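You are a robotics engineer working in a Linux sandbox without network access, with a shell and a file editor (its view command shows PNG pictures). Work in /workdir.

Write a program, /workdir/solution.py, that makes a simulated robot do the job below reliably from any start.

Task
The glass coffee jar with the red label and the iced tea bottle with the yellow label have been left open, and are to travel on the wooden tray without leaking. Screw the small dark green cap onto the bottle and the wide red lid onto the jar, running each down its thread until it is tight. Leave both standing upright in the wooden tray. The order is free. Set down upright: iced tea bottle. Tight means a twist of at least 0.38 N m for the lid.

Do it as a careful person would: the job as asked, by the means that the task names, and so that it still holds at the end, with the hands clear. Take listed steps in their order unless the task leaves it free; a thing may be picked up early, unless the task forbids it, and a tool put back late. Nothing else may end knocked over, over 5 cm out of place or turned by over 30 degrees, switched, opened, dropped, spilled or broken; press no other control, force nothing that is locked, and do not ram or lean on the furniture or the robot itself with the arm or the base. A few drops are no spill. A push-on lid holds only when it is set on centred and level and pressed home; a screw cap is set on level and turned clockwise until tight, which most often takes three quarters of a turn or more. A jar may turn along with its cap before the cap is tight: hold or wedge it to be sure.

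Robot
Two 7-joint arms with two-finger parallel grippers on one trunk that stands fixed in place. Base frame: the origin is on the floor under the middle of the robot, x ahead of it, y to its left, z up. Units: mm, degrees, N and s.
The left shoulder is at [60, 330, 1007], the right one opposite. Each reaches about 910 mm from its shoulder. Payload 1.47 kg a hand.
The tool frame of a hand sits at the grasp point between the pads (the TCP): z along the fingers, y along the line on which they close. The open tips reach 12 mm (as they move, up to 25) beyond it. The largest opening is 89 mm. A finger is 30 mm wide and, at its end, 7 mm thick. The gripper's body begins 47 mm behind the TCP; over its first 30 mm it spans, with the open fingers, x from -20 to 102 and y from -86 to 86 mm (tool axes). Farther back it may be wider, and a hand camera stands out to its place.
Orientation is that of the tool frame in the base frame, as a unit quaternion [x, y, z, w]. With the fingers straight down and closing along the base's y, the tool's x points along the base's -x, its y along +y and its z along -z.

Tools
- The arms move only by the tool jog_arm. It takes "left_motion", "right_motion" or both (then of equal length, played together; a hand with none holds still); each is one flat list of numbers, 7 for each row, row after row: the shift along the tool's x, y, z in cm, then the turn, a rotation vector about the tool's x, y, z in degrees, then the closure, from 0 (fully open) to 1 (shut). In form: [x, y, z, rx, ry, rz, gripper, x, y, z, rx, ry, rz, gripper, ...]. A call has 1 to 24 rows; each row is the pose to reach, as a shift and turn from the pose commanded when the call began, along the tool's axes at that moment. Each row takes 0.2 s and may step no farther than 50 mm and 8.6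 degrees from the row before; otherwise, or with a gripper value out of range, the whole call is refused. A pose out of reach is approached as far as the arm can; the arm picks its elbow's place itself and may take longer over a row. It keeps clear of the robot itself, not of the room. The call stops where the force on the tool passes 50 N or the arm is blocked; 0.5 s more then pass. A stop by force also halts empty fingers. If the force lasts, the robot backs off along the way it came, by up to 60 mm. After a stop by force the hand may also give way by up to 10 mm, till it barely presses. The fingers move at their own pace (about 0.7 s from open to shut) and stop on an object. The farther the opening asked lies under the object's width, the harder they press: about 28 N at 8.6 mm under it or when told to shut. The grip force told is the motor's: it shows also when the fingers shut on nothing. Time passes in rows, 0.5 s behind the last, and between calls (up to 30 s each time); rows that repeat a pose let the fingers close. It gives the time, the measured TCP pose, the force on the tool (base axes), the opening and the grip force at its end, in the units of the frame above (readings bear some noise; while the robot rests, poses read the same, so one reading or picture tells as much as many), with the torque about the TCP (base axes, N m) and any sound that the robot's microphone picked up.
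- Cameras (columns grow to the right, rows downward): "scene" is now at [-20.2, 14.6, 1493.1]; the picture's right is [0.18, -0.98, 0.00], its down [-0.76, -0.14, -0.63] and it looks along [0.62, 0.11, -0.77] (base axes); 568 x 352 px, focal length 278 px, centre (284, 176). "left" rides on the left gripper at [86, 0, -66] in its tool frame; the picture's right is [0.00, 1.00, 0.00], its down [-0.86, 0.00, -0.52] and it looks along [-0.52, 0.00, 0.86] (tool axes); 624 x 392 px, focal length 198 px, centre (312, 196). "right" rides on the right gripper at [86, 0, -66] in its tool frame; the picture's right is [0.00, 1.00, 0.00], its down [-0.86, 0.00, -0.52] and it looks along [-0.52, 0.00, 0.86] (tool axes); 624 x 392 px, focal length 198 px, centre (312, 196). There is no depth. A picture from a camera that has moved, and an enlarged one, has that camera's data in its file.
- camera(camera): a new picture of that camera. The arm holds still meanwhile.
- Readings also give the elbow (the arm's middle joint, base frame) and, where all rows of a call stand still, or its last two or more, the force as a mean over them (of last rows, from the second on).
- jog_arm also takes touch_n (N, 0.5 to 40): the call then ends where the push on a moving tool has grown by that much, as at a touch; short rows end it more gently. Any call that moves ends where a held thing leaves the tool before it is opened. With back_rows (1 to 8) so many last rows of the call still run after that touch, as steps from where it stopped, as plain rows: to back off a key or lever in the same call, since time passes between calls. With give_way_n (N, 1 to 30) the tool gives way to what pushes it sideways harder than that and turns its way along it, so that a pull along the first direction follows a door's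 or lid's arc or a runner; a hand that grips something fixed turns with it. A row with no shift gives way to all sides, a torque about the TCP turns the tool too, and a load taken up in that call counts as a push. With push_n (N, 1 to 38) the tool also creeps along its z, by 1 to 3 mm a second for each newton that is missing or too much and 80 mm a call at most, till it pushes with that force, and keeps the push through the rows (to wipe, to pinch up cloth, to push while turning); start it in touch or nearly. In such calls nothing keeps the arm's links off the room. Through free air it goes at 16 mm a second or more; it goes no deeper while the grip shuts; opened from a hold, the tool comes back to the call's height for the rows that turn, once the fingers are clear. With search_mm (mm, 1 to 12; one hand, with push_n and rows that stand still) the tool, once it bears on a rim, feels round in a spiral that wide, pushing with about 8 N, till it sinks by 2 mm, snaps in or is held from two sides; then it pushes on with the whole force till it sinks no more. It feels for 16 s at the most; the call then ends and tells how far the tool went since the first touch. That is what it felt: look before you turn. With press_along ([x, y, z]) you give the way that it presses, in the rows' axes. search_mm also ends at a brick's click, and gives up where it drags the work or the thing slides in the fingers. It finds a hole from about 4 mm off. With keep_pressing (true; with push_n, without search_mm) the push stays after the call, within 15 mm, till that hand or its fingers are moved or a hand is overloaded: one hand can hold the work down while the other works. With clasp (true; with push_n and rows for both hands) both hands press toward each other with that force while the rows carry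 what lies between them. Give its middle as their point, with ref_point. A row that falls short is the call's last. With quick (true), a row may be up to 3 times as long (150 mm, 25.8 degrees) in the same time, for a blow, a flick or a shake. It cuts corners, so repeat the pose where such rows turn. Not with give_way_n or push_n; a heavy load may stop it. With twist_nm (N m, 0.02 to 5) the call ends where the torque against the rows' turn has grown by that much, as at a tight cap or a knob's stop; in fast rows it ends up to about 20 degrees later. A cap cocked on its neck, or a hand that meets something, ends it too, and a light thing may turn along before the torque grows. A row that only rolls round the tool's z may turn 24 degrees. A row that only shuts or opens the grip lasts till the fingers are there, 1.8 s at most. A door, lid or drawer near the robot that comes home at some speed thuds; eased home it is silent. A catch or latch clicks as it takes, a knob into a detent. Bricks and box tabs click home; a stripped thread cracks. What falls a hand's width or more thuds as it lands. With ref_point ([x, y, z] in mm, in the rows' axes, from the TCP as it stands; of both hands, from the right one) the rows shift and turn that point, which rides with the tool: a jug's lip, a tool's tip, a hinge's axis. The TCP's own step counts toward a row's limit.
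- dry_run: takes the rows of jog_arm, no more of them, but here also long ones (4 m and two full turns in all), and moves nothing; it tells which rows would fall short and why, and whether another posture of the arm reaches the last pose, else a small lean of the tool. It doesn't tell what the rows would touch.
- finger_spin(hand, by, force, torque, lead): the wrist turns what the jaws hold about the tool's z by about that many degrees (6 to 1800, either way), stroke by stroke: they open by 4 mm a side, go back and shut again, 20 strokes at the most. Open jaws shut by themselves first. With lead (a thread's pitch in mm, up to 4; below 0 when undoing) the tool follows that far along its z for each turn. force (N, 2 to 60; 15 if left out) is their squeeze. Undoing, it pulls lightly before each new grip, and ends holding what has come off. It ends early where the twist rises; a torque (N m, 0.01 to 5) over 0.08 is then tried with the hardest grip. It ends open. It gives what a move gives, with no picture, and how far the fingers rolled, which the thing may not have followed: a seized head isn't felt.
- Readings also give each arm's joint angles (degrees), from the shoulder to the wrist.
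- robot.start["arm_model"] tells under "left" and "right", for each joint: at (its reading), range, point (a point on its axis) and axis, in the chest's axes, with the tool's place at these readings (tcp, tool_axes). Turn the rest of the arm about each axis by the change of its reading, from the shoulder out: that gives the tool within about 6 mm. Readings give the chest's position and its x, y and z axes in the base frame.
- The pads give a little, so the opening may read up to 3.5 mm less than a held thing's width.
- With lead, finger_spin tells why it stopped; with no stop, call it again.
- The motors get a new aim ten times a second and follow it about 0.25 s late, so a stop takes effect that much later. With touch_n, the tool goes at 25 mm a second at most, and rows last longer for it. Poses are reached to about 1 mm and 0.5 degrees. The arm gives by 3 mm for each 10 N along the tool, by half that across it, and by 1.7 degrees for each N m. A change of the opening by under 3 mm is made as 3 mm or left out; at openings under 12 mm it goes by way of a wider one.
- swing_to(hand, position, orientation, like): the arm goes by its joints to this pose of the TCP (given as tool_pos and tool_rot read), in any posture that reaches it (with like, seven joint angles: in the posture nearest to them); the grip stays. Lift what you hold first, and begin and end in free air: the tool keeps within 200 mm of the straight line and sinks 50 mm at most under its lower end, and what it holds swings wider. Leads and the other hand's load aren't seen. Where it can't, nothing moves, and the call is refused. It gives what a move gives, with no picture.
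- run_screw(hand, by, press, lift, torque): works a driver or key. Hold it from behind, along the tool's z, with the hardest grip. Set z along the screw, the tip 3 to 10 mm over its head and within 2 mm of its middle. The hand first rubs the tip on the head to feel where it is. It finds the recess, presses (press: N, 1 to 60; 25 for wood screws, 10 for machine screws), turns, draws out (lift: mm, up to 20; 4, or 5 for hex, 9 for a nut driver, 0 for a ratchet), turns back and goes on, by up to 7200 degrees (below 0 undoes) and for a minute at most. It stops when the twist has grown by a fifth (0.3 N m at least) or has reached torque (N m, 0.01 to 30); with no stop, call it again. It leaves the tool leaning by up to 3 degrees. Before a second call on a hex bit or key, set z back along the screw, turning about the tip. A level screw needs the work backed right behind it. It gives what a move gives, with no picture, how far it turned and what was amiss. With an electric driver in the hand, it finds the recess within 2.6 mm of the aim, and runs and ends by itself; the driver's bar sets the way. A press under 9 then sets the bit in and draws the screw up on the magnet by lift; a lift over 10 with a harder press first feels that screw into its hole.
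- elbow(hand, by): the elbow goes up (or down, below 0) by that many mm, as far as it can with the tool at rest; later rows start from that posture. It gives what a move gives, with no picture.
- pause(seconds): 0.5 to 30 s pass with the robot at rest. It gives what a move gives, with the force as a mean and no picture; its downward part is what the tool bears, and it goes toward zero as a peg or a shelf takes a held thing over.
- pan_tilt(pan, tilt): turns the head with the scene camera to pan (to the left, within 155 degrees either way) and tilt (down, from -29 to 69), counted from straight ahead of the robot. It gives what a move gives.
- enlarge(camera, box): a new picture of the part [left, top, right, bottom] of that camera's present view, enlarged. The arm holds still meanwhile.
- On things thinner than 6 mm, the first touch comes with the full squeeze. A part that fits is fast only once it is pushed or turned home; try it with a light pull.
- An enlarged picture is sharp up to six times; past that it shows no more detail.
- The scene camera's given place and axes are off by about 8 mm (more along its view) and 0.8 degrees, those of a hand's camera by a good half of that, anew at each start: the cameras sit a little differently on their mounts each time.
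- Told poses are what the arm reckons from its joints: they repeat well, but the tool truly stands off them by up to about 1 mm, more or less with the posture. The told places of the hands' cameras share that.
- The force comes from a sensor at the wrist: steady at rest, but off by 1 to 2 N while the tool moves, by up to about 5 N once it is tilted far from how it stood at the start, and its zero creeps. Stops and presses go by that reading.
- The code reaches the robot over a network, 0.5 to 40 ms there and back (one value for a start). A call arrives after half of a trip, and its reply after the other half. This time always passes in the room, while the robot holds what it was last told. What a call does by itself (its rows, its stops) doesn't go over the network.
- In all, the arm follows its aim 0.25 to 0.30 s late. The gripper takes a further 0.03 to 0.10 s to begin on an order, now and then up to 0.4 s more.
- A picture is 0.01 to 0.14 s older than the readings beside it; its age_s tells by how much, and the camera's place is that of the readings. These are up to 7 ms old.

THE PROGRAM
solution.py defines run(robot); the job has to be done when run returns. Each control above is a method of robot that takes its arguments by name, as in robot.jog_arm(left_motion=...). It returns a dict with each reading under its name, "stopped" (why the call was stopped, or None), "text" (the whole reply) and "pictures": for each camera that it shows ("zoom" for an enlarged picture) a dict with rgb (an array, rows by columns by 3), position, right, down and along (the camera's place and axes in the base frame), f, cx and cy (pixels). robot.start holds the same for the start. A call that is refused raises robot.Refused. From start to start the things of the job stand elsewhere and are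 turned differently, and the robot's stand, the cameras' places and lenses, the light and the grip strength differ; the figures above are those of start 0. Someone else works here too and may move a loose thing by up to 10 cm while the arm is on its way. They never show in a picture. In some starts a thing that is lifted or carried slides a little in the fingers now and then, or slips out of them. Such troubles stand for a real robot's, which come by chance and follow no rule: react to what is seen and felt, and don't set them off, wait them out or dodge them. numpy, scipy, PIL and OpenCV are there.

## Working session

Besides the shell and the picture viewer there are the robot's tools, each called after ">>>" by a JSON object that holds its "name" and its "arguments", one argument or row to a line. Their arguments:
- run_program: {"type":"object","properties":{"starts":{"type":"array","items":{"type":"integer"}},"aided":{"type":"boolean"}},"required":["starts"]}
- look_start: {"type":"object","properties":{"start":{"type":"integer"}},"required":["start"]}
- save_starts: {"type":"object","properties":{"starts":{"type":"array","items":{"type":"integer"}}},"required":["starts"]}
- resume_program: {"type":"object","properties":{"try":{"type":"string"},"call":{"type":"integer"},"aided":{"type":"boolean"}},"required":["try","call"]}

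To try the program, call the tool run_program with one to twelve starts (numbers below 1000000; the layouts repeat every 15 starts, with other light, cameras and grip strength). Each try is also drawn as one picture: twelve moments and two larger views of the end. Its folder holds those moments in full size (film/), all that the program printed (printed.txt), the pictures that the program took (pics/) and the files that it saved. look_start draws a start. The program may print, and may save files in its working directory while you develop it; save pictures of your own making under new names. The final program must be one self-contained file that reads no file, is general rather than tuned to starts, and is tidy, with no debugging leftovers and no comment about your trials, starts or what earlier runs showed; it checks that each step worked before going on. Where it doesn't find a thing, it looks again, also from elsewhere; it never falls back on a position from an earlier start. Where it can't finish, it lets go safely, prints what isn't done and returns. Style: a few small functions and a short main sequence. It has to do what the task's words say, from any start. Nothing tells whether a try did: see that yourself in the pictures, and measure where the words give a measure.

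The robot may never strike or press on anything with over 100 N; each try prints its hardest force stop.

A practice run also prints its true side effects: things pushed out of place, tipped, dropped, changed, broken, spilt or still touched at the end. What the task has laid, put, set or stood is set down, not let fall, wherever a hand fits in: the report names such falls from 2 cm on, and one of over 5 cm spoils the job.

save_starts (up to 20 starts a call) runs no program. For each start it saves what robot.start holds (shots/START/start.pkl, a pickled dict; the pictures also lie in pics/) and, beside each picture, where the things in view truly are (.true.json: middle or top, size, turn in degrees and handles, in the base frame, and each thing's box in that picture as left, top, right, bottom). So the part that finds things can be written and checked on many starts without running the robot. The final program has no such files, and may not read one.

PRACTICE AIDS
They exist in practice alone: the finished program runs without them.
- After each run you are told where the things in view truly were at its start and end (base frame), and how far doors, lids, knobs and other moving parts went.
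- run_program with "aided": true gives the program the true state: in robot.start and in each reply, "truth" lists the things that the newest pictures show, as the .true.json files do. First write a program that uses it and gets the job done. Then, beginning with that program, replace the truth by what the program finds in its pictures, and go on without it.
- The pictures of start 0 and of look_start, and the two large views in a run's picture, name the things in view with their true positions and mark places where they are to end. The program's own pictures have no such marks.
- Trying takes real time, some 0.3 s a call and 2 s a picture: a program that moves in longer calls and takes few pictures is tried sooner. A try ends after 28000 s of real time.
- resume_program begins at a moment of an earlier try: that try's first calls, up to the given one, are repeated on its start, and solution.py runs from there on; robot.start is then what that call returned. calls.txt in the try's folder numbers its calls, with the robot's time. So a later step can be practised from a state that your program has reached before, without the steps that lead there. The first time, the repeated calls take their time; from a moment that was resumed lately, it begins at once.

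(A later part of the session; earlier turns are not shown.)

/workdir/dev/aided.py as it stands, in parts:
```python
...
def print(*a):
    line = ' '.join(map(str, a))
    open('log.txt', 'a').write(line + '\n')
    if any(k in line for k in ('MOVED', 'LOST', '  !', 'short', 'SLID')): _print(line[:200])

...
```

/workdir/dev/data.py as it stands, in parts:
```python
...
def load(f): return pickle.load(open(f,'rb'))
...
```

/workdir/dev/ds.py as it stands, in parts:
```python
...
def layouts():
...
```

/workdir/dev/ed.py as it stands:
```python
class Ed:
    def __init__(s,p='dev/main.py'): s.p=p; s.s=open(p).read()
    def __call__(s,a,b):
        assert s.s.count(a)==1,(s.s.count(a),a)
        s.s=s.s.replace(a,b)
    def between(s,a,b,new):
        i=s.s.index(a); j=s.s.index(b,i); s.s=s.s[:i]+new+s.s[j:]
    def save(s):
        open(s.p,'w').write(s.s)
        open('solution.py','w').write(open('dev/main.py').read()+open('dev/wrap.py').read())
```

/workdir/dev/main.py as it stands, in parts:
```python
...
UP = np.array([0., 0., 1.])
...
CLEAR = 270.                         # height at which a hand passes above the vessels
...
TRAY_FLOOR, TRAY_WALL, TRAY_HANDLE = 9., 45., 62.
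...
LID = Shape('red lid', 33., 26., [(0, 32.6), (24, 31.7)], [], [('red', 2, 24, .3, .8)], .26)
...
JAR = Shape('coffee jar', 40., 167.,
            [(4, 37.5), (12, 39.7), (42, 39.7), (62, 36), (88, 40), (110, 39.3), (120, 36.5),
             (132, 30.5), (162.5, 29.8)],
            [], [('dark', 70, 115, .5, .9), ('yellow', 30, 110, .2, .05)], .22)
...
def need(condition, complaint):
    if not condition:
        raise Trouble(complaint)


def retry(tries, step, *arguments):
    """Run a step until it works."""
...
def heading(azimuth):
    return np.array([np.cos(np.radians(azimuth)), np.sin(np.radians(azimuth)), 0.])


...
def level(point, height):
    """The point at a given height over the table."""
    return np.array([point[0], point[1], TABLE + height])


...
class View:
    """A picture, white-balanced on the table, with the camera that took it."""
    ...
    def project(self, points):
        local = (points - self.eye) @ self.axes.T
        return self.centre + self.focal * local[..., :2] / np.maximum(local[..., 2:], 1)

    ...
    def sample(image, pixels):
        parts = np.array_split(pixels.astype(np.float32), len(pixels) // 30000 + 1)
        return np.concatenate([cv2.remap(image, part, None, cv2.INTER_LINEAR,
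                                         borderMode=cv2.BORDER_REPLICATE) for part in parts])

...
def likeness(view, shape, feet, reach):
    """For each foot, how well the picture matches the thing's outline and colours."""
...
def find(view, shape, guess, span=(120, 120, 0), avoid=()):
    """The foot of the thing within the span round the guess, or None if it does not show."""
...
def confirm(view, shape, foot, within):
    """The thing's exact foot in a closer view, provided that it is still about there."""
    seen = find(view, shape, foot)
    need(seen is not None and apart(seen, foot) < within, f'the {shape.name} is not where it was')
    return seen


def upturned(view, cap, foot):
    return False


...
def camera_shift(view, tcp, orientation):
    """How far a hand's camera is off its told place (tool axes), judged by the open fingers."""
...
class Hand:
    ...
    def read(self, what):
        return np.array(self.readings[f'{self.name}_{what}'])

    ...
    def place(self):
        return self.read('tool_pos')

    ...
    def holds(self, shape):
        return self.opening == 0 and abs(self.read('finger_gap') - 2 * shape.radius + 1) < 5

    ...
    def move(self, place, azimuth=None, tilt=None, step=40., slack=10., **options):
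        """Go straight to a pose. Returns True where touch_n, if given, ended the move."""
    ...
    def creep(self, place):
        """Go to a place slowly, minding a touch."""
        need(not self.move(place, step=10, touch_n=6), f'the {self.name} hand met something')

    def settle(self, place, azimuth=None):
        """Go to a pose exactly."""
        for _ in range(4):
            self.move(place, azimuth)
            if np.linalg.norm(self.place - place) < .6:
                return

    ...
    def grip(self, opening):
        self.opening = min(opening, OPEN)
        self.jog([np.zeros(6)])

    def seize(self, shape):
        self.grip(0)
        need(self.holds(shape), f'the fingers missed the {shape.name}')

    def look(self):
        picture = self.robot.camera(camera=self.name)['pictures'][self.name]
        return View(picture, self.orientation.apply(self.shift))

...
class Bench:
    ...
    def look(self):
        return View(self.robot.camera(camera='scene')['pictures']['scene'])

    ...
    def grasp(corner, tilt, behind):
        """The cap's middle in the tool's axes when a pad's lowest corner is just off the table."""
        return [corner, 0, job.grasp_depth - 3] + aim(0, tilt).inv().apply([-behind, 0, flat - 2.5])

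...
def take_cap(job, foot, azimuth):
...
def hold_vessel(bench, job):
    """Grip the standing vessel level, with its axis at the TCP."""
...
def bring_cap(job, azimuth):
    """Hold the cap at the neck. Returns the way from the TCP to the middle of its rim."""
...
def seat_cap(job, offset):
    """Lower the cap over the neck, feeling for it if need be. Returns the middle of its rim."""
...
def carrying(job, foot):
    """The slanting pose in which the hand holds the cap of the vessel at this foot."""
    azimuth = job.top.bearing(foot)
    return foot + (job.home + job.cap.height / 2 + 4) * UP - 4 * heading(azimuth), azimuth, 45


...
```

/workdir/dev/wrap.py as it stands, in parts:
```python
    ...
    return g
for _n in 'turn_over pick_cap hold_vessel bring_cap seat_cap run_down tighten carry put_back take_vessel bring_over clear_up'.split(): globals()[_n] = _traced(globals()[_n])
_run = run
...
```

>>> {"name": "run_program", "arguments": {
  "starts": [7,2,4,9,10,12]
}}

```text
start 7: the program ran to its end; ended at 342 s after 207 calls; force stops 0; side effects: none; picture: runs/021_start7/film.png
truly, at the start (base frame, mm): iced tea bottle middle [433.0, -85.0, 1001.0], turned 45.0 degrees; coffee jar middle [431.0, 145.0, 981.0], turned -3.0 degrees; tray top [793.0, -4.0, 909.0], turned 180.0 degrees; lid middle [440.0, 266.0, 913.0], turned -90.0 degrees; lid middle [440.0, -220.0, 907.0], turned -90.0 degrees
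truly, at the end (base frame, mm): iced tea bottle middle [433.0, -85.0, 1001.0], turned 45.0 degrees; coffee jar middle [431.0, 145.0, 981.0], turned -3.0 degrees; tray top [793.0, -4.0, 909.0], turned 180.0 degrees; lid middle [428.0, 381.0, 913.0], turned -168.0 degrees; lid middle [430.0, -320.0, 907.0], turned -124.0 degrees; sponge middle [650.0, 360.0, 916.0]
truly, parts that move: spray bottle trigger turns from 0 (shut) to 20 (open) degrees: -0 at the start, -0 to -0 on the way, -0 at the end
g is 0 saw 0; g is 0 saw 0; g is 1 saw 0; g is 1 saw 0; r is 0 saw 0; r is 0 saw 0; r is 1 saw 0; r is 1 saw 0;

start 2: the program ran to its end; ended at 358 s after 213 calls; force stops 0; side effects: none; picture: runs/021_start2/film.png
truly, at the start (base frame, mm): iced tea bottle middle [407.0, -137.0, 1001.0], turned -142.0 degrees; coffee jar middle [393.0, 90.0, 981.0], turned 41.0 degrees; tray top [754.0, -10.0, 909.0], turned 112.0 degrees; lid middle [408.0, 220.0, 913.0], turned -90.0 degrees; lid middle [440.0, -220.0, 907.0], turned -90.0 degrees
truly, at the end (base frame, mm): iced tea bottle middle [407.0, -137.0, 1001.0], turned -142.0 degrees; coffee jar middle [393.0, 90.0, 981.0], turned 41.0 degrees; tray top [754.0, -10.0, 909.0], turned 112.0 degrees; lid middle [430.0, 321.0, 913.0], turned -135.0 degrees; lid middle [430.0, -361.0, 907.0], turned -34.0 degrees; sponge middle [650.0, 360.0, 916.0]; spray bottle trigger middle [800.0, 395.0, 1125.0], turned to -0.0 degrees (shut 0.0, open 20.0)
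truly, parts that move: spray bottle trigger turns from 0 (shut) to 20 (open) degrees: -0 at the start, -0 to -0 on the way, -0 at the end
g is 0 saw 0; g is 0 saw 0; g is 1 saw 0; g is 1 saw 0; r is 0 saw 0; r is 0 saw 0; r is 1 saw 0; r is 1 saw 0;

start 4: the program ran to its end; ended at 338 s after 208 calls; force stops 0; side effects: none; picture: runs/021_start4/film.png
truly, at the start (base frame, mm): iced tea bottle middle [463.0, -23.0, 1001.0], turned -148.0 degrees; coffee jar middle [549.0, 164.0, 981.0], turned -111.0 degrees; tray top [806.0, 38.0, 909.0], turned -93.0 degrees; lid middle [490.0, -220.0, 907.0], turned -90.0 degrees; lid middle [452.0, 220.0, 913.0], turned -90.0 degrees
truly, at the end (base frame, mm): iced tea bottle middle [463.0, -23.0, 1001.0], turned -148.0 degrees; coffee jar middle [549.0, 164.0, 981.0], turned -111.0 degrees; tray top [806.0, 38.0, 909.0], turned -93.0 degrees; lid middle [429.0, 358.0, 913.0], turned 135.0 degrees; lid middle [429.0, -300.0, 907.0], turned -93.0 degrees; sponge middle [700.0, 360.0, 916.0]
truly, parts that move: spray bottle trigger turns from 0 (shut) to 20 (open) degrees: -0 at the start, -0 to -0 on the way, -0 at the end
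g is 0 saw 0; g is 0 saw 0; g is 1 saw 0; g is 1 saw 0; r is 0 saw 0; r is 0 saw 0; r is 1 saw 0; r is 1 saw 0;

start 9: the program ran to its end; ended at 321 s after 198 calls; force stops 0; side effects: none; picture: runs/021_start9/film.png
truly, at the start (base frame, mm): iced tea bottle middle [370.0, -149.0, 1001.0], turned 47.0 degrees; coffee jar middle [443.0, -20.0, 981.0], turned 115.0 degrees; tray top [760.0, -92.0, 909.0], turned -90.0 degrees; lid middle [440.0, 128.0, 913.0], turned -90.0 degrees; lid middle [440.0, -270.0, 907.0], turned -90.0 degrees; sponge middle [650.0, 310.0, 916.0]
truly, at the end (base frame, mm): iced tea bottle middle [370.0, -149.0, 1001.0], turned 47.0 degrees; coffee jar middle [443.0, -20.0, 981.0], turned 115.0 degrees; tray top [760.0, -92.0, 909.0], turned -90.0 degrees; lid middle [431.0, 302.0, 913.0], turned -41.0 degrees; lid middle [430.0, -360.0, 907.0], turned -100.0 degrees; sponge middle [650.0, 310.0, 916.0]
truly, parts that move: spray bottle trigger turns from 0 (shut) to 20 (open) degrees: -0 at the start, -0 to -0 on the way, -0 at the end
g is 0 saw 0; g is 0 saw 0; g is 1 saw 0; g is 1 saw 0; r is 0 saw 0; r is 0 saw 0; r is 1 saw 0; r is 1 saw 0;

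start 10: the program ran to its end; ended at 374 s after 212 calls; force stops 0; side effects: none; picture: runs/021_start10/film.png
truly, at the start (base frame, mm): iced tea bottle middle [479.0, -190.0, 1001.0], turned -16.0 degrees; coffee jar middle [463.0, 72.0, 981.0], turned -157.0 degrees; tray top [806.0, -114.0, 909.0], turned 18.0 degrees; lid middle [452.0, 170.0, 913.0], turned -90.0 degrees; lid middle [390.0, -270.0, 907.0], turned -90.0 degrees; sponge middle [600.0, 310.0, 916.0]
truly, at the end (base frame, mm): iced tea bottle middle [479.0, -190.0, 1001.0], turned -16.0 degrees; coffee jar middle [463.0, 72.0, 981.0], turned -157.0 degrees; tray top [806.0, -114.0, 909.0], turned 18.0 degrees; lid middle [430.0, -400.0, 907.0], turned 20.0 degrees; lid middle [429.0, 299.0, 913.0], turned 166.0 degrees; sponge middle [600.0, 310.0, 916.0]
truly, parts that move: spray bottle trigger turns from 0 (shut) to 20 (open) degrees: -0 at the start, -0 to -0 on the way, -0 at the end
g is 0 saw 0; g is 0 saw 0; g is 1 saw 0; g is 1 saw 0; r is 0 saw 0; r is 0 saw 0; r is 1 saw 0; r is 1 saw 0;

start 12: the program ran to its end; ended at 338 s after 208 calls; force stops 0; side effects: none; picture: runs/021_start12/film.png
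truly, at the start (base frame, mm): iced tea bottle middle [408.0, -42.0, 1001.0], turned -116.0 degrees; coffee jar middle [525.0, 193.0, 981.0], turned -3.0 degrees; tray top [743.0, 92.0, 909.0], turned -92.0 degrees; lid middle [397.0, 270.0, 913.0], turned -90.0 degrees; lid middle [440.0, -170.0, 907.0], turned -90.0 degrees
truly, at the end (base frame, mm): iced tea bottle middle [408.0, -42.0, 1001.0], turned -116.0 degrees; coffee jar middle [525.0, 193.0, 981.0], turned -3.0 degrees; tray top [743.0, 92.0, 909.0], turned -92.0 degrees; lid middle [432.0, 418.0, 913.0], turned -96.0 degrees; lid middle [431.0, -300.0, 907.0], turned -31.0 degrees; spray bottle trigger middle [789.0, 445.0, 1125.0], turned to -0.0 degrees (shut 0.0, open 20.0); sponge middle [650.0, 410.0, 916.0]
truly, parts that move: spray bottle trigger turns from 0 (shut) to 20 (open) degrees: -0 at the start, -0 to -0 on the way, -0 at the end
g is 0 saw 0; g is 0 saw 0; g is 1 saw 0; g is 1 saw 0; r is 0 saw 0; r is 0 saw 0; r is 1 saw 0; r is 1 saw 0;
```

```bash
cd /workdir; cat > dev/up_ds.py <<'E'
import sys,glob,pickle,re,os,numpy as np
sys.path.insert(0,'/workdir/dev'); import main as M
def samples():
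    out=[]
    for f in sorted(glob.glob('/workdir/runs/*/s*.smp')):
        eye,name,foot,t=pickle.load(open(f,'rb'))
        d=pickle.load(open(glob.glob(os.path.dirname(f)+'/d'+os.path.basename(f)[1:4]+'_*.pkl')[0],'rb'))
        v=M.View(d['pic']); v.eye=eye; v.rgb=d['pic']['rgb']
        out.append((f[14:],v,M.CAP if 'green' in name else M.LID,foot,t))
    for r in sorted(glob.glob('/workdir/runs/01[5-8]*')):
        for f in sorted(glob.glob(r+'/d*_pick_cap.pkl')):
            d=pickle.load(open(f,'rb')); z=d['reply'].get(d['cam']+'_tool_pos',[0,0,d['pic']['position'][2]-66])[2]
            if z>1000: continue
            n=int(os.path.basename(f)[1:4])
            L=open(r+'/log.txt').read().split('\n'); i=[k for k,l in enumerate(L) if f'picture d{n:03d}' in l][0]
            if 'REJECTED' in L[i+1] or 'None' in L[i+1]: continue
            cap=M.CAP if 'green' in L[i+1] else M.LID
            c=pickle.load(open(r+('/d001' if d['cam']=='left' else '/d002')+'_calibrate.pkl','rb'))
            key=(r,d['cam'])
            if key not in SH:
                from scipy.spatial.transform import Rotation as R
                tcp,rot=pose(c); SH[key]=M.camera_shift(M.View(c['pic']),tcp,rot)
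            if SH[key] is None: continue
            v=M.View(d['pic'],pose(d)[1].apply(SH[key])); v.rgb=d['pic']['rgb']
            foot=np.array([float(x) for x in re.search(r'\[(.*?)\]',L[i+1])[1].split()])
            out.append((f[14:],v,cap,foot,cap is M.LID and n>26 and r[-3:] in('127','129')))
    return out
SH={}
def pose(d):
    from scipy.spatial.transform import Rotation as R
    return np.array(d['reply'][d['cam']+'_tool_pos']),R.from_quat(d['reply'][d['cam']+'_tool_rot'])
if __name__=='__main__':
    S=samples(); pickle.dump([(a,v.rgb,v.eye,v.axes,v.focal,v.centre,c.name,f,t) for a,v,c,f,t in S],open('/workdir/dev/up.pkl','wb'))
    from PIL import Image
    sel=[s for s in S if s[0].startswith('021')]; W=Image.new('RGB',(8*170,6*170))
    for i,(a,v,c,f,t) in enumerate(sel):
        u=v.project(f+[0,0,c.height/2]); r=c.radius*1.9
        W.paste(Image.fromarray((255*(v.rgb/255.)**.7).astype('uint8')).crop((int(u[0]-r),int(u[1]-r),int(u[0]+r),int(u[1]+r))).resize((170,170),Image.LANCZOS),(i%8*170,i//8*170))
    W.save('/workdir/v.png'); print(len(S),sum(s[4] for s in S))
E
python dev/up_ds.py
```

```text
Traceback (most recent call last):
  File "/workdir/dev/up_ds.py", line 33, in <module>
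    S=samples(); pickle.dump([(a,v.rgb,v.eye,v.axes,v.focal,v.centre,c.name,f,t) for a,v,c,f,t in S],open('/workdir/dev/up.pkl','wb'))
  File "/workdir/dev/up_ds.py", line 22, in samples
    tcp,rot=pose(c); SH[key]=M.camera_shift(M.View(c['pic']),tcp,rot)
            ~~~~^^^
  File "/workdir/dev/up_ds.py", line 31, in pose
    return np.array(d['reply'][d['cam']+'_tool_pos']),R.from_quat(d['reply'][d['cam']+'_tool_rot'])
                    ~~~~~~~~~~^^^^^^^^^^^^^^^^^^^^^^
KeyError: 'right_tool_pos'
```

View /workdir/v.png

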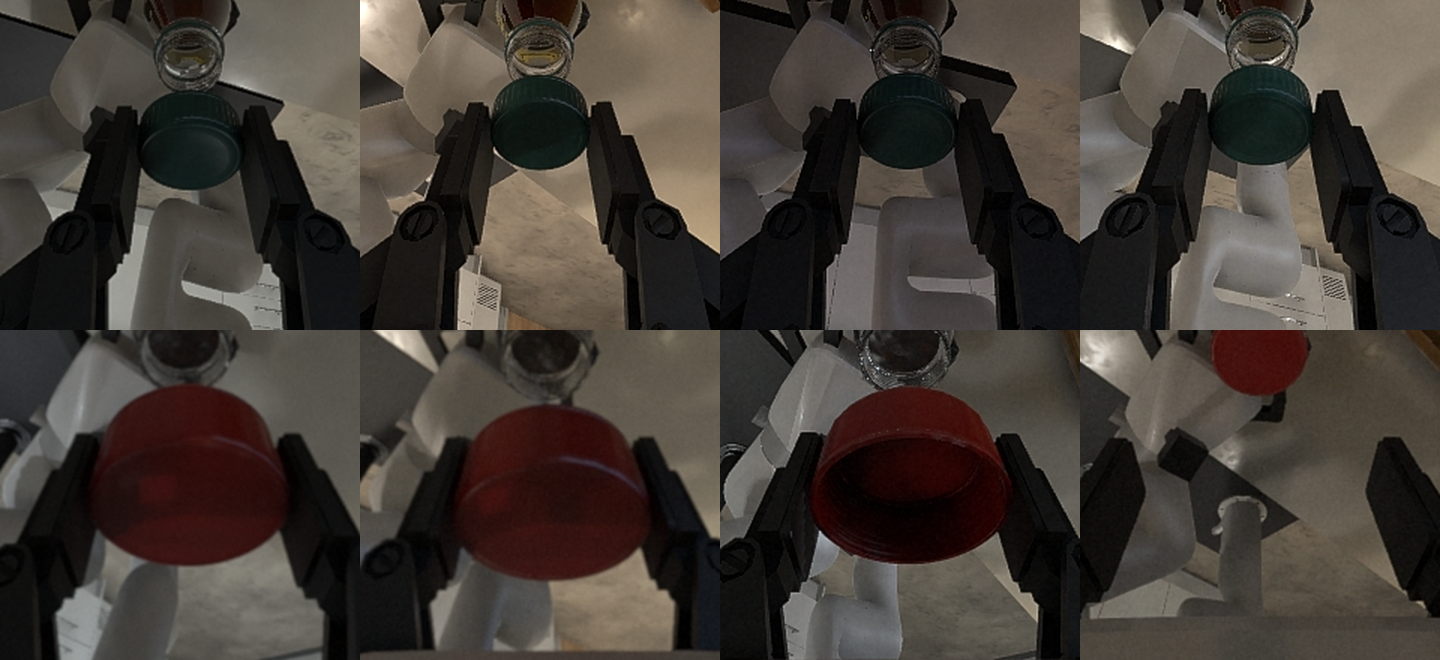

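```bash
cd /workdir; python - <<'E'
s=open('dev/up_ds.py').read()
i=s.index("            c=pickle.load(open(r+('/d001'"); j=s.index("            out.append((f[14:],v,cap,foot,cap is")
s=s[:i]+'''            v=M.View(d['pic']); v.rgb=d['pic']['rgb']
            foot=np.array([float(x) for x in re.search(r'\\[(.*?)\\]',L[i+1])[1].split()])
            foot=M.find(v,cap,foot,(20,20,6))
            if foot is None: continue
'''+s[j:]
open('dev/up_ds.py','w').write(s)
E
python dev/up_ds.py
```

```text
159 49
```

View /workdir/v.png

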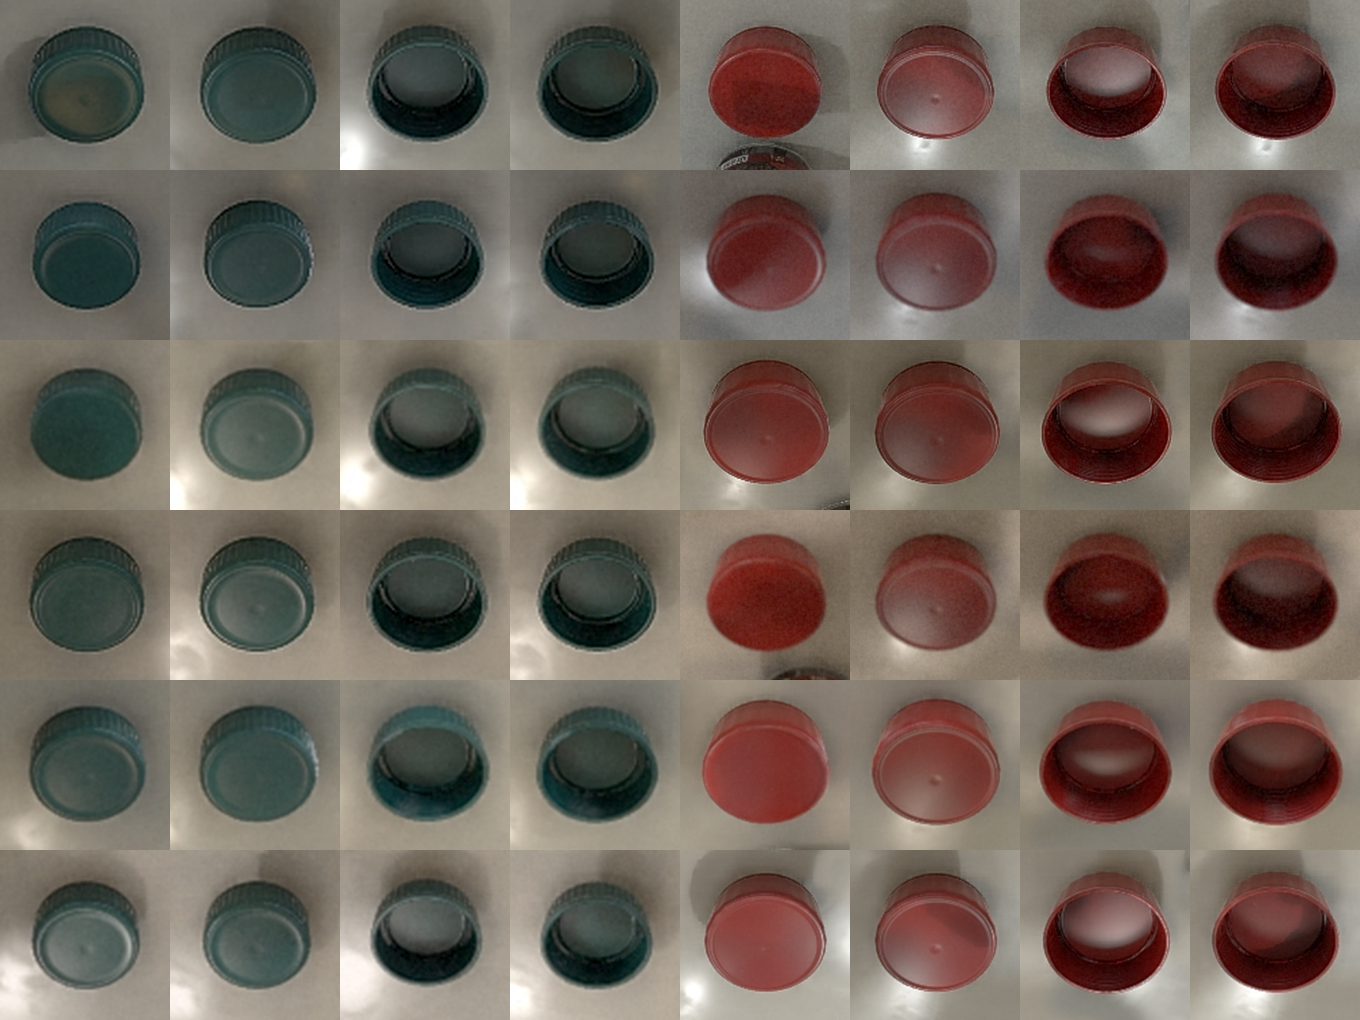

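```bash
cd /workdir; cat > dev/t20.py <<'E'
import sys,pickle,numpy as np
sys.path.insert(0,'/workdir/dev'); import main as M
S=pickle.load(open('/workdir/dev/up.pkl','rb')); R={}
for a,rgb,eye,axes,f,c,name,foot,t in S:
    v=M.View(dict(rgb=rgb,position=eye,right=axes[0],down=axes[1],along=axes[2],f=f,cx=c[0]+.5,cy=c[1]+.5)); cap=M.CAP if 'green' in name else M.LID
    d=eye-foot; az=np.degrees(np.arctan2(d[1],d[0]))
    def lum(turn,r,h,w=40):
        P=np.array([foot+r*cap.radius*M.heading(az+turn+s)+hh*cap.height*M.UP for s in np.linspace(-w,w,15) for hh in h])
        return np.log(np.median(v.sample(v.image,v.project(P[None]))[0][:,:3].sum(-1))+.02)
    far=lum(180,.9,[.2,.35,.5]); near=lum(0,1,[.3,.5,.7]); mid=lum(0,.3,[1],180); flo=lum(0,.3,[.1],180)
    R.setdefault((name,bool(t)),[]).append((far-near,far-mid,far-(near+mid)/2,far-min(near,mid),far-max(near,mid),a))
for k,v in sorted(R.items()):
    A=np.array([x[:5] for x in v]); print(k,len(v),'min',A.min(0).round(2),'max',A.max(0).round(2), v[A[:,2].argmax() if k[1] else A[:,2].argmin()][5])
E
python dev/t20.py
```

```text
('green cap', False) 54 min [-0.27 -0.08 -0.13 -0.07 -0.27] max [1.48 0.26 0.81 1.48 0.26] 021_start12/s006.smp
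('green cap', True) 12 min [-1.73 -1.45 -1.59 -1.45 -1.73] max [-1.03 -0.12 -0.58 -0.12 -1.03] 021_start7/s012.smp
('red lid', False) 56 min [-1.54 -0.67 -1.11 -0.67 -1.54] max [1.17 0.26 0.62 1.17 0.26] 015_start101/d042_pick_cap.pkl
('red lid', True) 37 min [-1.59 -0.54 -0.99 -0.54 -1.59] max [0.45 0.46 0.4  0.46 0.35] 018_start129/d135_pick_cap.pkl
```

```bash
cd /workdir; cat >> dev/t20.py <<'E'
for k in [('red lid',False),('red lid',True)]:
    v=sorted(R[k],key=lambda x:x[0],reverse=k[1]); print(k); [print('  ',np.round(x[:3],2),x[5]) for x in v[:7]]
E
python dev/t20.py | tail -16
```

```text
('red lid', False)
   [-1.54 -0.67 -1.11] 015_start101/d042_pick_cap.pkl
   [-1.52 -0.55 -1.04] 015_start101/d070_pick_cap.pkl
   [-1.51 -0.56 -1.03] 015_start101/d029_pick_cap.pkl
   [-1.43 -0.5  -0.96] 015_start101/d055_pick_cap.pkl
   [-0.63 -0.15 -0.39] 018_start130/d026_pick_cap.pkl
   [-0.53  0.05 -0.24] 018_start124/d026_pick_cap.pkl
   [-0.52 -0.04 -0.28] 021_start10/s018.smp
('red lid', True)
   [0.45 0.35 0.4 ] 018_start129/d135_pick_cap.pkl
   [-1.18 -0.11 -0.65] 021_start4/s024.smp
   [-1.22 -0.17 -0.69] 018_start129/d106_pick_cap.pkl
   [-1.22 -0.16 -0.69] 018_start129/d079_pick_cap.pkl
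   [-1.22 -0.22 -0.72] 021_start12/s024.smp
   [-1.23 -0.21 -0.72] 018_start129/d096_pick_cap.pkl
   [-1.26 -0.39 -0.82] 021_start2/s024.smp
```

```bash
cd /workdir; cat > dev/t20.py <<'E'
import sys,pickle,numpy as np
from PIL import Image
sys.path.insert(0,'/workdir/dev'); import main as M
S=pickle.load(open('/workdir/dev/up.pkl','rb')); R={}; ims=[]
FLIP=['015_start101/d042','015_start101/d070','015_start101/d029','015_start101/d055','018_start129/d135']
for a,rgb,eye,axes,f,c,name,foot,t in S:
    v=M.View(dict(rgb=rgb,position=eye,right=axes[0],down=axes[1],along=axes[2],f=f,cx=c[0]+.5,cy=c[1]+.5)); cap=M.CAP if 'green' in name else M.LID
    if a[:17] in FLIP: t=not t
    if a[:17] in FLIP+['018_start130/d026','018_start124/d026']:
        u=v.project(foot+[0,0,13]); ims.append(Image.fromarray(rgb).crop((int(u[0]-65),int(u[1]-65),int(u[0]+65),int(u[1]+65))))
    d=eye-foot; az=np.degrees(np.arctan2(d[1],d[0]))
    def lum(turn,r,h,w=40):
        P=np.array([foot+r*cap.radius*M.heading(az+turn+s)+hh*cap.height*M.UP for s in np.linspace(-w,w,15) for hh in h])
        return np.log(np.median(v.sample(v.image,v.project(P[None]))[0][:,:3],0)+.02)
    far=lum(180,.9,[.2,.35,.5]); near=lum(0,1,[.3,.5,.7]); mid=lum(0,.3,[1],180); flo=lum(0,.3,[.1],180)
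    k=0 if cap is M.LID else 1
    R.setdefault((name,bool(t)),[]).append(((far-near).mean(),(far-near)[k],(far-mid).mean(),(far-mid)[k],(far-(near+mid)/2)[k],far[k],a))
for k,v in sorted(R.items()):
    A=np.array([x[:6] for x in v]); print(k,len(v),'worst',(A.max(0) if k[1] else A.min(0)).round(2),'median',np.median(A,0).round(2))
W=Image.new('RGB',(130*len(ims),130)); [W.paste(im,(130*i,0)) for i,im in enumerate(ims)]; W.save('v.png')
E
python dev/t20.py
```

```text
('green cap', False) 54 worst [-0.29 -0.18 -0.1  -0.07 -0.08 -1.13] median [ 0.49  0.49  0.04  0.03  0.27 -0.69]
('green cap', True) 12 worst [-1.14 -0.93 -0.26 -0.11 -0.52 -1.63] median [-1.48 -1.27 -1.07 -0.87 -1.08 -2.34]
('red lid', False) 53 worst [-0.82 -0.26 -0.11 -0.19 -0.22 -0.46] median [ 0.48  0.43  0.02 -0.    0.24 -0.06]
('red lid', True) 40 worst [-1.49 -0.65  0.18  0.47 -0.19 -0.95] median [-1.7  -0.98 -0.25 -0.01 -0.46 -1.34]
```

View /workdir/v.png

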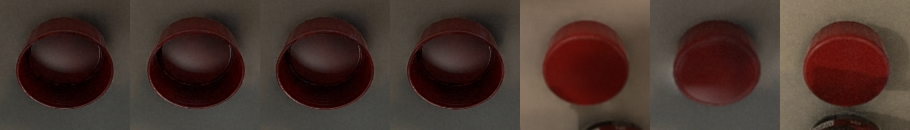

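```bash
cd /workdir; python - <<'E'
import sys; sys.path.insert(0,'dev')
from ed import Ed
e=Ed()
e('''def upturned(view, cap, foot):
    return False
''','''def upturned(view, cap, foot):
    """Whether a cap lies open side up: its far inner wall is then much darker than its outside."""
    x, y, _ = view.eye - foot
    arc = np.array([heading(np.degrees(np.arctan2(y, x)) + a) for a in range(-40, 41, 5)])

    def brightness(radius, heights):
        wall = np.array([foot + radius * cap.radius * arc + h * cap.height * UP for h in heights])
        return np.median(view.sample(view.image, view.project(wall))[..., :3], (0, 1)).max() + .02
    return brightness(-.9, (.2, .35, .5)) < .63 * brightness(1, (.3, .5, .7))
''')
e.save()
E
cat > dev/t21.py <<'E'
import sys,pickle,glob,re,os,numpy as np
sys.path.insert(0,'/workdir/dev'); import main as M
S=pickle.load(open('/workdir/dev/up.pkl','rb')); bad=0
FLIP=['015_start101/d042','015_start101/d070','015_start101/d029','015_start101/d055','018_start129/d135']
for a,rgb,eye,axes,f,c,name,foot,t in S:
    v=M.View(dict(rgb=rgb,position=eye,right=axes[0],down=axes[1],along=axes[2],f=f,cx=c[0]+.5,cy=c[1]+.5)); cap=M.CAP if 'green' in name else M.LID
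    bad+=M.upturned(v,cap,foot)!=(bool(t)!=(a[:17] in FLIP))
print('wrong',bad,'of',len(S))
op=M.JAR._replace(patches=[],least=-1); cl=op._replace(profile=[p for p in op.profile if p[0]<141]+[(139,30)]+[(141+h,r) for h,r in M.LID.profile])
for r,ids in ('018_start121',(40,41,42,47,33,31)),('018_start127',(33,34,35)),('018_start123',(29,30,31)):
  for f in sorted(glob.glob(f'/workdir/runs/{r}/d*hold_vessel.pkl')):
    n=int(os.path.basename(f)[1:4])
    if n not in ids: continue
    v=M.View(pickle.load(open(f,'rb'))['pic']); g=M.level({'121':(502,79),'127':(431,145),'123':(572,181)}[r[-3:]],0); o=[]
    for s in op,cl:
        p=M.find(v,s,g); o.append(((p-g)[:2].round(0).tolist(),M.likeness(v,s,p[None],1).round(2)[0]))
    print(r,n,o)
E
python dev/t21.py; python - <<'E'
import sys,glob,re,numpy as np
sys.path.insert(0,'/workdir/dev'); import ds
print([a for a in dir(ds) if not a.startswith('_')]); L=ds.layouts(); print(L[0])
E
```

```text
wrong 0 of 159
018_start121 31 [([-9.0, -6.0], np.float64(0.27)), ([2.0, 2.0], np.float64(0.21))]
018_start121 40 [([-0.0, -0.0], np.float64(0.22)), ([-2.0, -3.0], np.float64(0.26))]
018_start121 41 [([27.0, 11.0], np.float64(0.27)), ([-8.0, -3.0], np.float64(0.39))]
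018_start121 42 [([-11.0, -4.0], np.float64(0.24)), ([-11.0, -4.0], np.float64(0.27))]
018_start121 47 [([57.0, 32.0], np.float64(0.25)), ([-11.0, -4.0], np.float64(0.27))]
018_start127 33 [([-1.0, 4.0], np.float64(0.33)), ([-2.0, 3.0], np.float64(0.29))]
018_start127 34 [([0.0, 3.0], np.float64(0.46)), ([2.0, 5.0], np.float64(0.29))]
018_start127 35 [([-1.0, 3.0], np.float64(0.37)), ([9.0, 10.0], np.float64(0.24))]
018_start123 29 [([1.0, 5.0], np.float64(0.23)), ([1.0, 4.0], np.float64(0.18))]
018_start123 30 [([-1.0, 4.0], np.float64(0.38)), ([-1.0, 5.0], np.float64(0.25))]
018_start123 31 [([-1.0, 4.0], np.float64(0.29)), ([-1.0, 4.0], np.float64(0.28))]
['glob', 'json', 'layouts', 'module', 'new_runs', 'np', 'os', 'pickle', 'pics', 're', 'start', 'sys', 'tool_of']
{'bottle': array([ 549., -119.,  900.,  117.]), 'jar': array([544.,  20., 900.,  59.]), 'tray': array([780., -50., 900., -90.]), 'cap': array([ 490., -270.,  900.,  -90.]), 'lid': array([460., 170., 900., -90.])}
```

```bash
cd /workdir; cat > dev/moved.py <<'E'
import sys,glob,re,os,numpy as np
sys.path.insert(0,'/workdir/dev'); import ds
L=ds.layouts(); n=0
for r in sorted(sum((glob.glob(f'/workdir/runs/{p}*') for p in sys.argv[1:]),[])):
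    if not os.path.exists(r+'/log.txt'): continue
    lay=L[int(r.split('start')[1])%15]; seen={}; cam=None; n+=1
    for l in open(r+'/log.txt'):
        if 'picture' in l: cam=l.split()[3]
        m=re.search(r'FIND (\w+) .*?\[ *([-\d.]+) +([-\d.]+) +900',l)
        if m and cam!='scene':
            k=dict(green='cap',red='lid',iced='bottle',coffee='jar')[m[1]]
            seen.setdefault(k,np.array([float(m[2]),float(m[3])])-lay[k][:2])
    far={k:v.round(0).tolist() for k,v in seen.items() if np.linalg.norm(v)>12}
    if far: print(os.path.basename(r),far)
print(n,'runs')
E
python dev/moved.py 014 015 016 017 018 020 021
```

```text
44 runs
```

```bash
cd /workdir; python - <<'E'
import sys; sys.path.insert(0,'dev')
from ed import Ed
e=Ed()
e('''    outline = job.vessel._replace(patches=[], least=.15)  # from near, the glass pales the colours
''','')
e('''        return np.sqrt(55 ** 2 - (self.cap.radius - 9) ** 2) - 27
''','''        return np.sqrt(55 ** 2 - (self.cap.radius - 9) ** 2) - 27

    @property
    def outline(self):
        """The vessel as it now is, without the colours: from near, the glass pales them."""
        profile = self.vessel.profile
        if self.on_neck:
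            profile = profile[:-1] + [(self.home + h, r) for h, r in self.cap.profile]
        return self.vessel._replace(profile=profile, patches=[], least=.15)
''')
e('foot = confirm(hand.look(), outline, foot, 45)','foot = confirm(hand.look(), job.outline, foot, 45)')
e('foot = confirm(hand.look(), outline, foot, 12)','foot = confirm(hand.look(), job.outline, foot, 12)')
e.between('def bring_cap(','def seat_cap(','''def bring_cap(job, azimuth):
    """Hold the cap at the neck. Returns the way from the TCP to the middle of its rim."""
    hand, cap, neck = job.top, job.cap, job.holder.place
    job.on_neck = True
    hand.move(level(neck, CLEAR), azimuth, 90)
    if hand.holds(cap):
        rim = find(hand.look(), cap, hand.place - job.grasp_depth * UP, (12, 9, 12))
        need(rim is not None, f'the {cap.name} sits badly in the fingers')
        offset = rim - hand.place
        hand.settle(level(neck, job.vessel.height + 4) - offset)
        return offset
    hand.grip(job.opening)
    rim = find(hand.look(), cap, level(neck, job.seat + 8), (15, 15, 15))
    job.on_neck = rim is not None
    need(job.on_neck, f'the {cap.name} is not on the {job.vessel.name}')
    hand.creep(rim + job.grasp_depth * UP)
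    hand.seize(cap)
    return -job.grasp_depth * UP


''')
e('(12, 9, 12)','(12, 12, 12)')
e('seat_cap(job, bring_cap(job, azimuth))','seat_cap(job, retry(2, bring_cap, job, azimuth))')
e('"""Grip the closed vessel by its cap and lift it a little. Returns where it stood."""','"""Grip the closed vessel by its cap and lift it. Returns where it stood."""')
e('    hand.move(hand.place + 15 * UP)\n','    hand.move(hand.place + CARRY_HEIGHT * UP, step=20)\n')
e('''    hand, height = job.top, TRAY_HANDLE + 20
    hand.move(*carrying(job, level(foot, height)), step=25)
''','''    hand, height = job.top, CARRY_HEIGHT
''')
e('TRAY_FLOOR, TRAY_WALL, TRAY_HANDLE = 9., 45., 62.\n','TRAY_FLOOR, TRAY_WALL = 9., 45.\nCARRY_HEIGHT = 88.                   # clears the tray\'s handles even if the vessel slides a little\n')
e('others[0][0].height + TRAY_FLOOR + 20','others[0][0].height + TRAY_FLOOR + 26')
e('down[2] + 15,','down[2] + 28,')
e('for _ in range(8):\n        try:','for _ in range(16):\n        try:')
e('''    hand.creep(grasp)
    hand.settle(grasp)
    job.origin = grasp, azimuth, 90
''','''    if hand.move(grasp, step=10, touch_n=6):
        need(hand.place[2] < grasp[2] + TRAY_FLOOR + 3, f'the {hand.name} hand met something')
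        grasp[2] = hand.place[2] + 3
    hand.settle(grasp)
    job.origin = grasp, azimuth, 90
''')
e('def take_cap(job, foot, azimuth):\n','def take_cap(job, foot, azimuth):\n    """Grip the cap where it lies, on the table or on the floor of the tray."""\n')
e.save()
E
sed -i "s/for _n in 'turn_over pick_cap/for _n in 'right_cap turn_over pick_cap/" dev/wrap.py; cat dev/main.py dev/wrap.py > solution.py; python -c "import ast;ast.parse(open('solution.py').read())"
```

```text
(no output)
```

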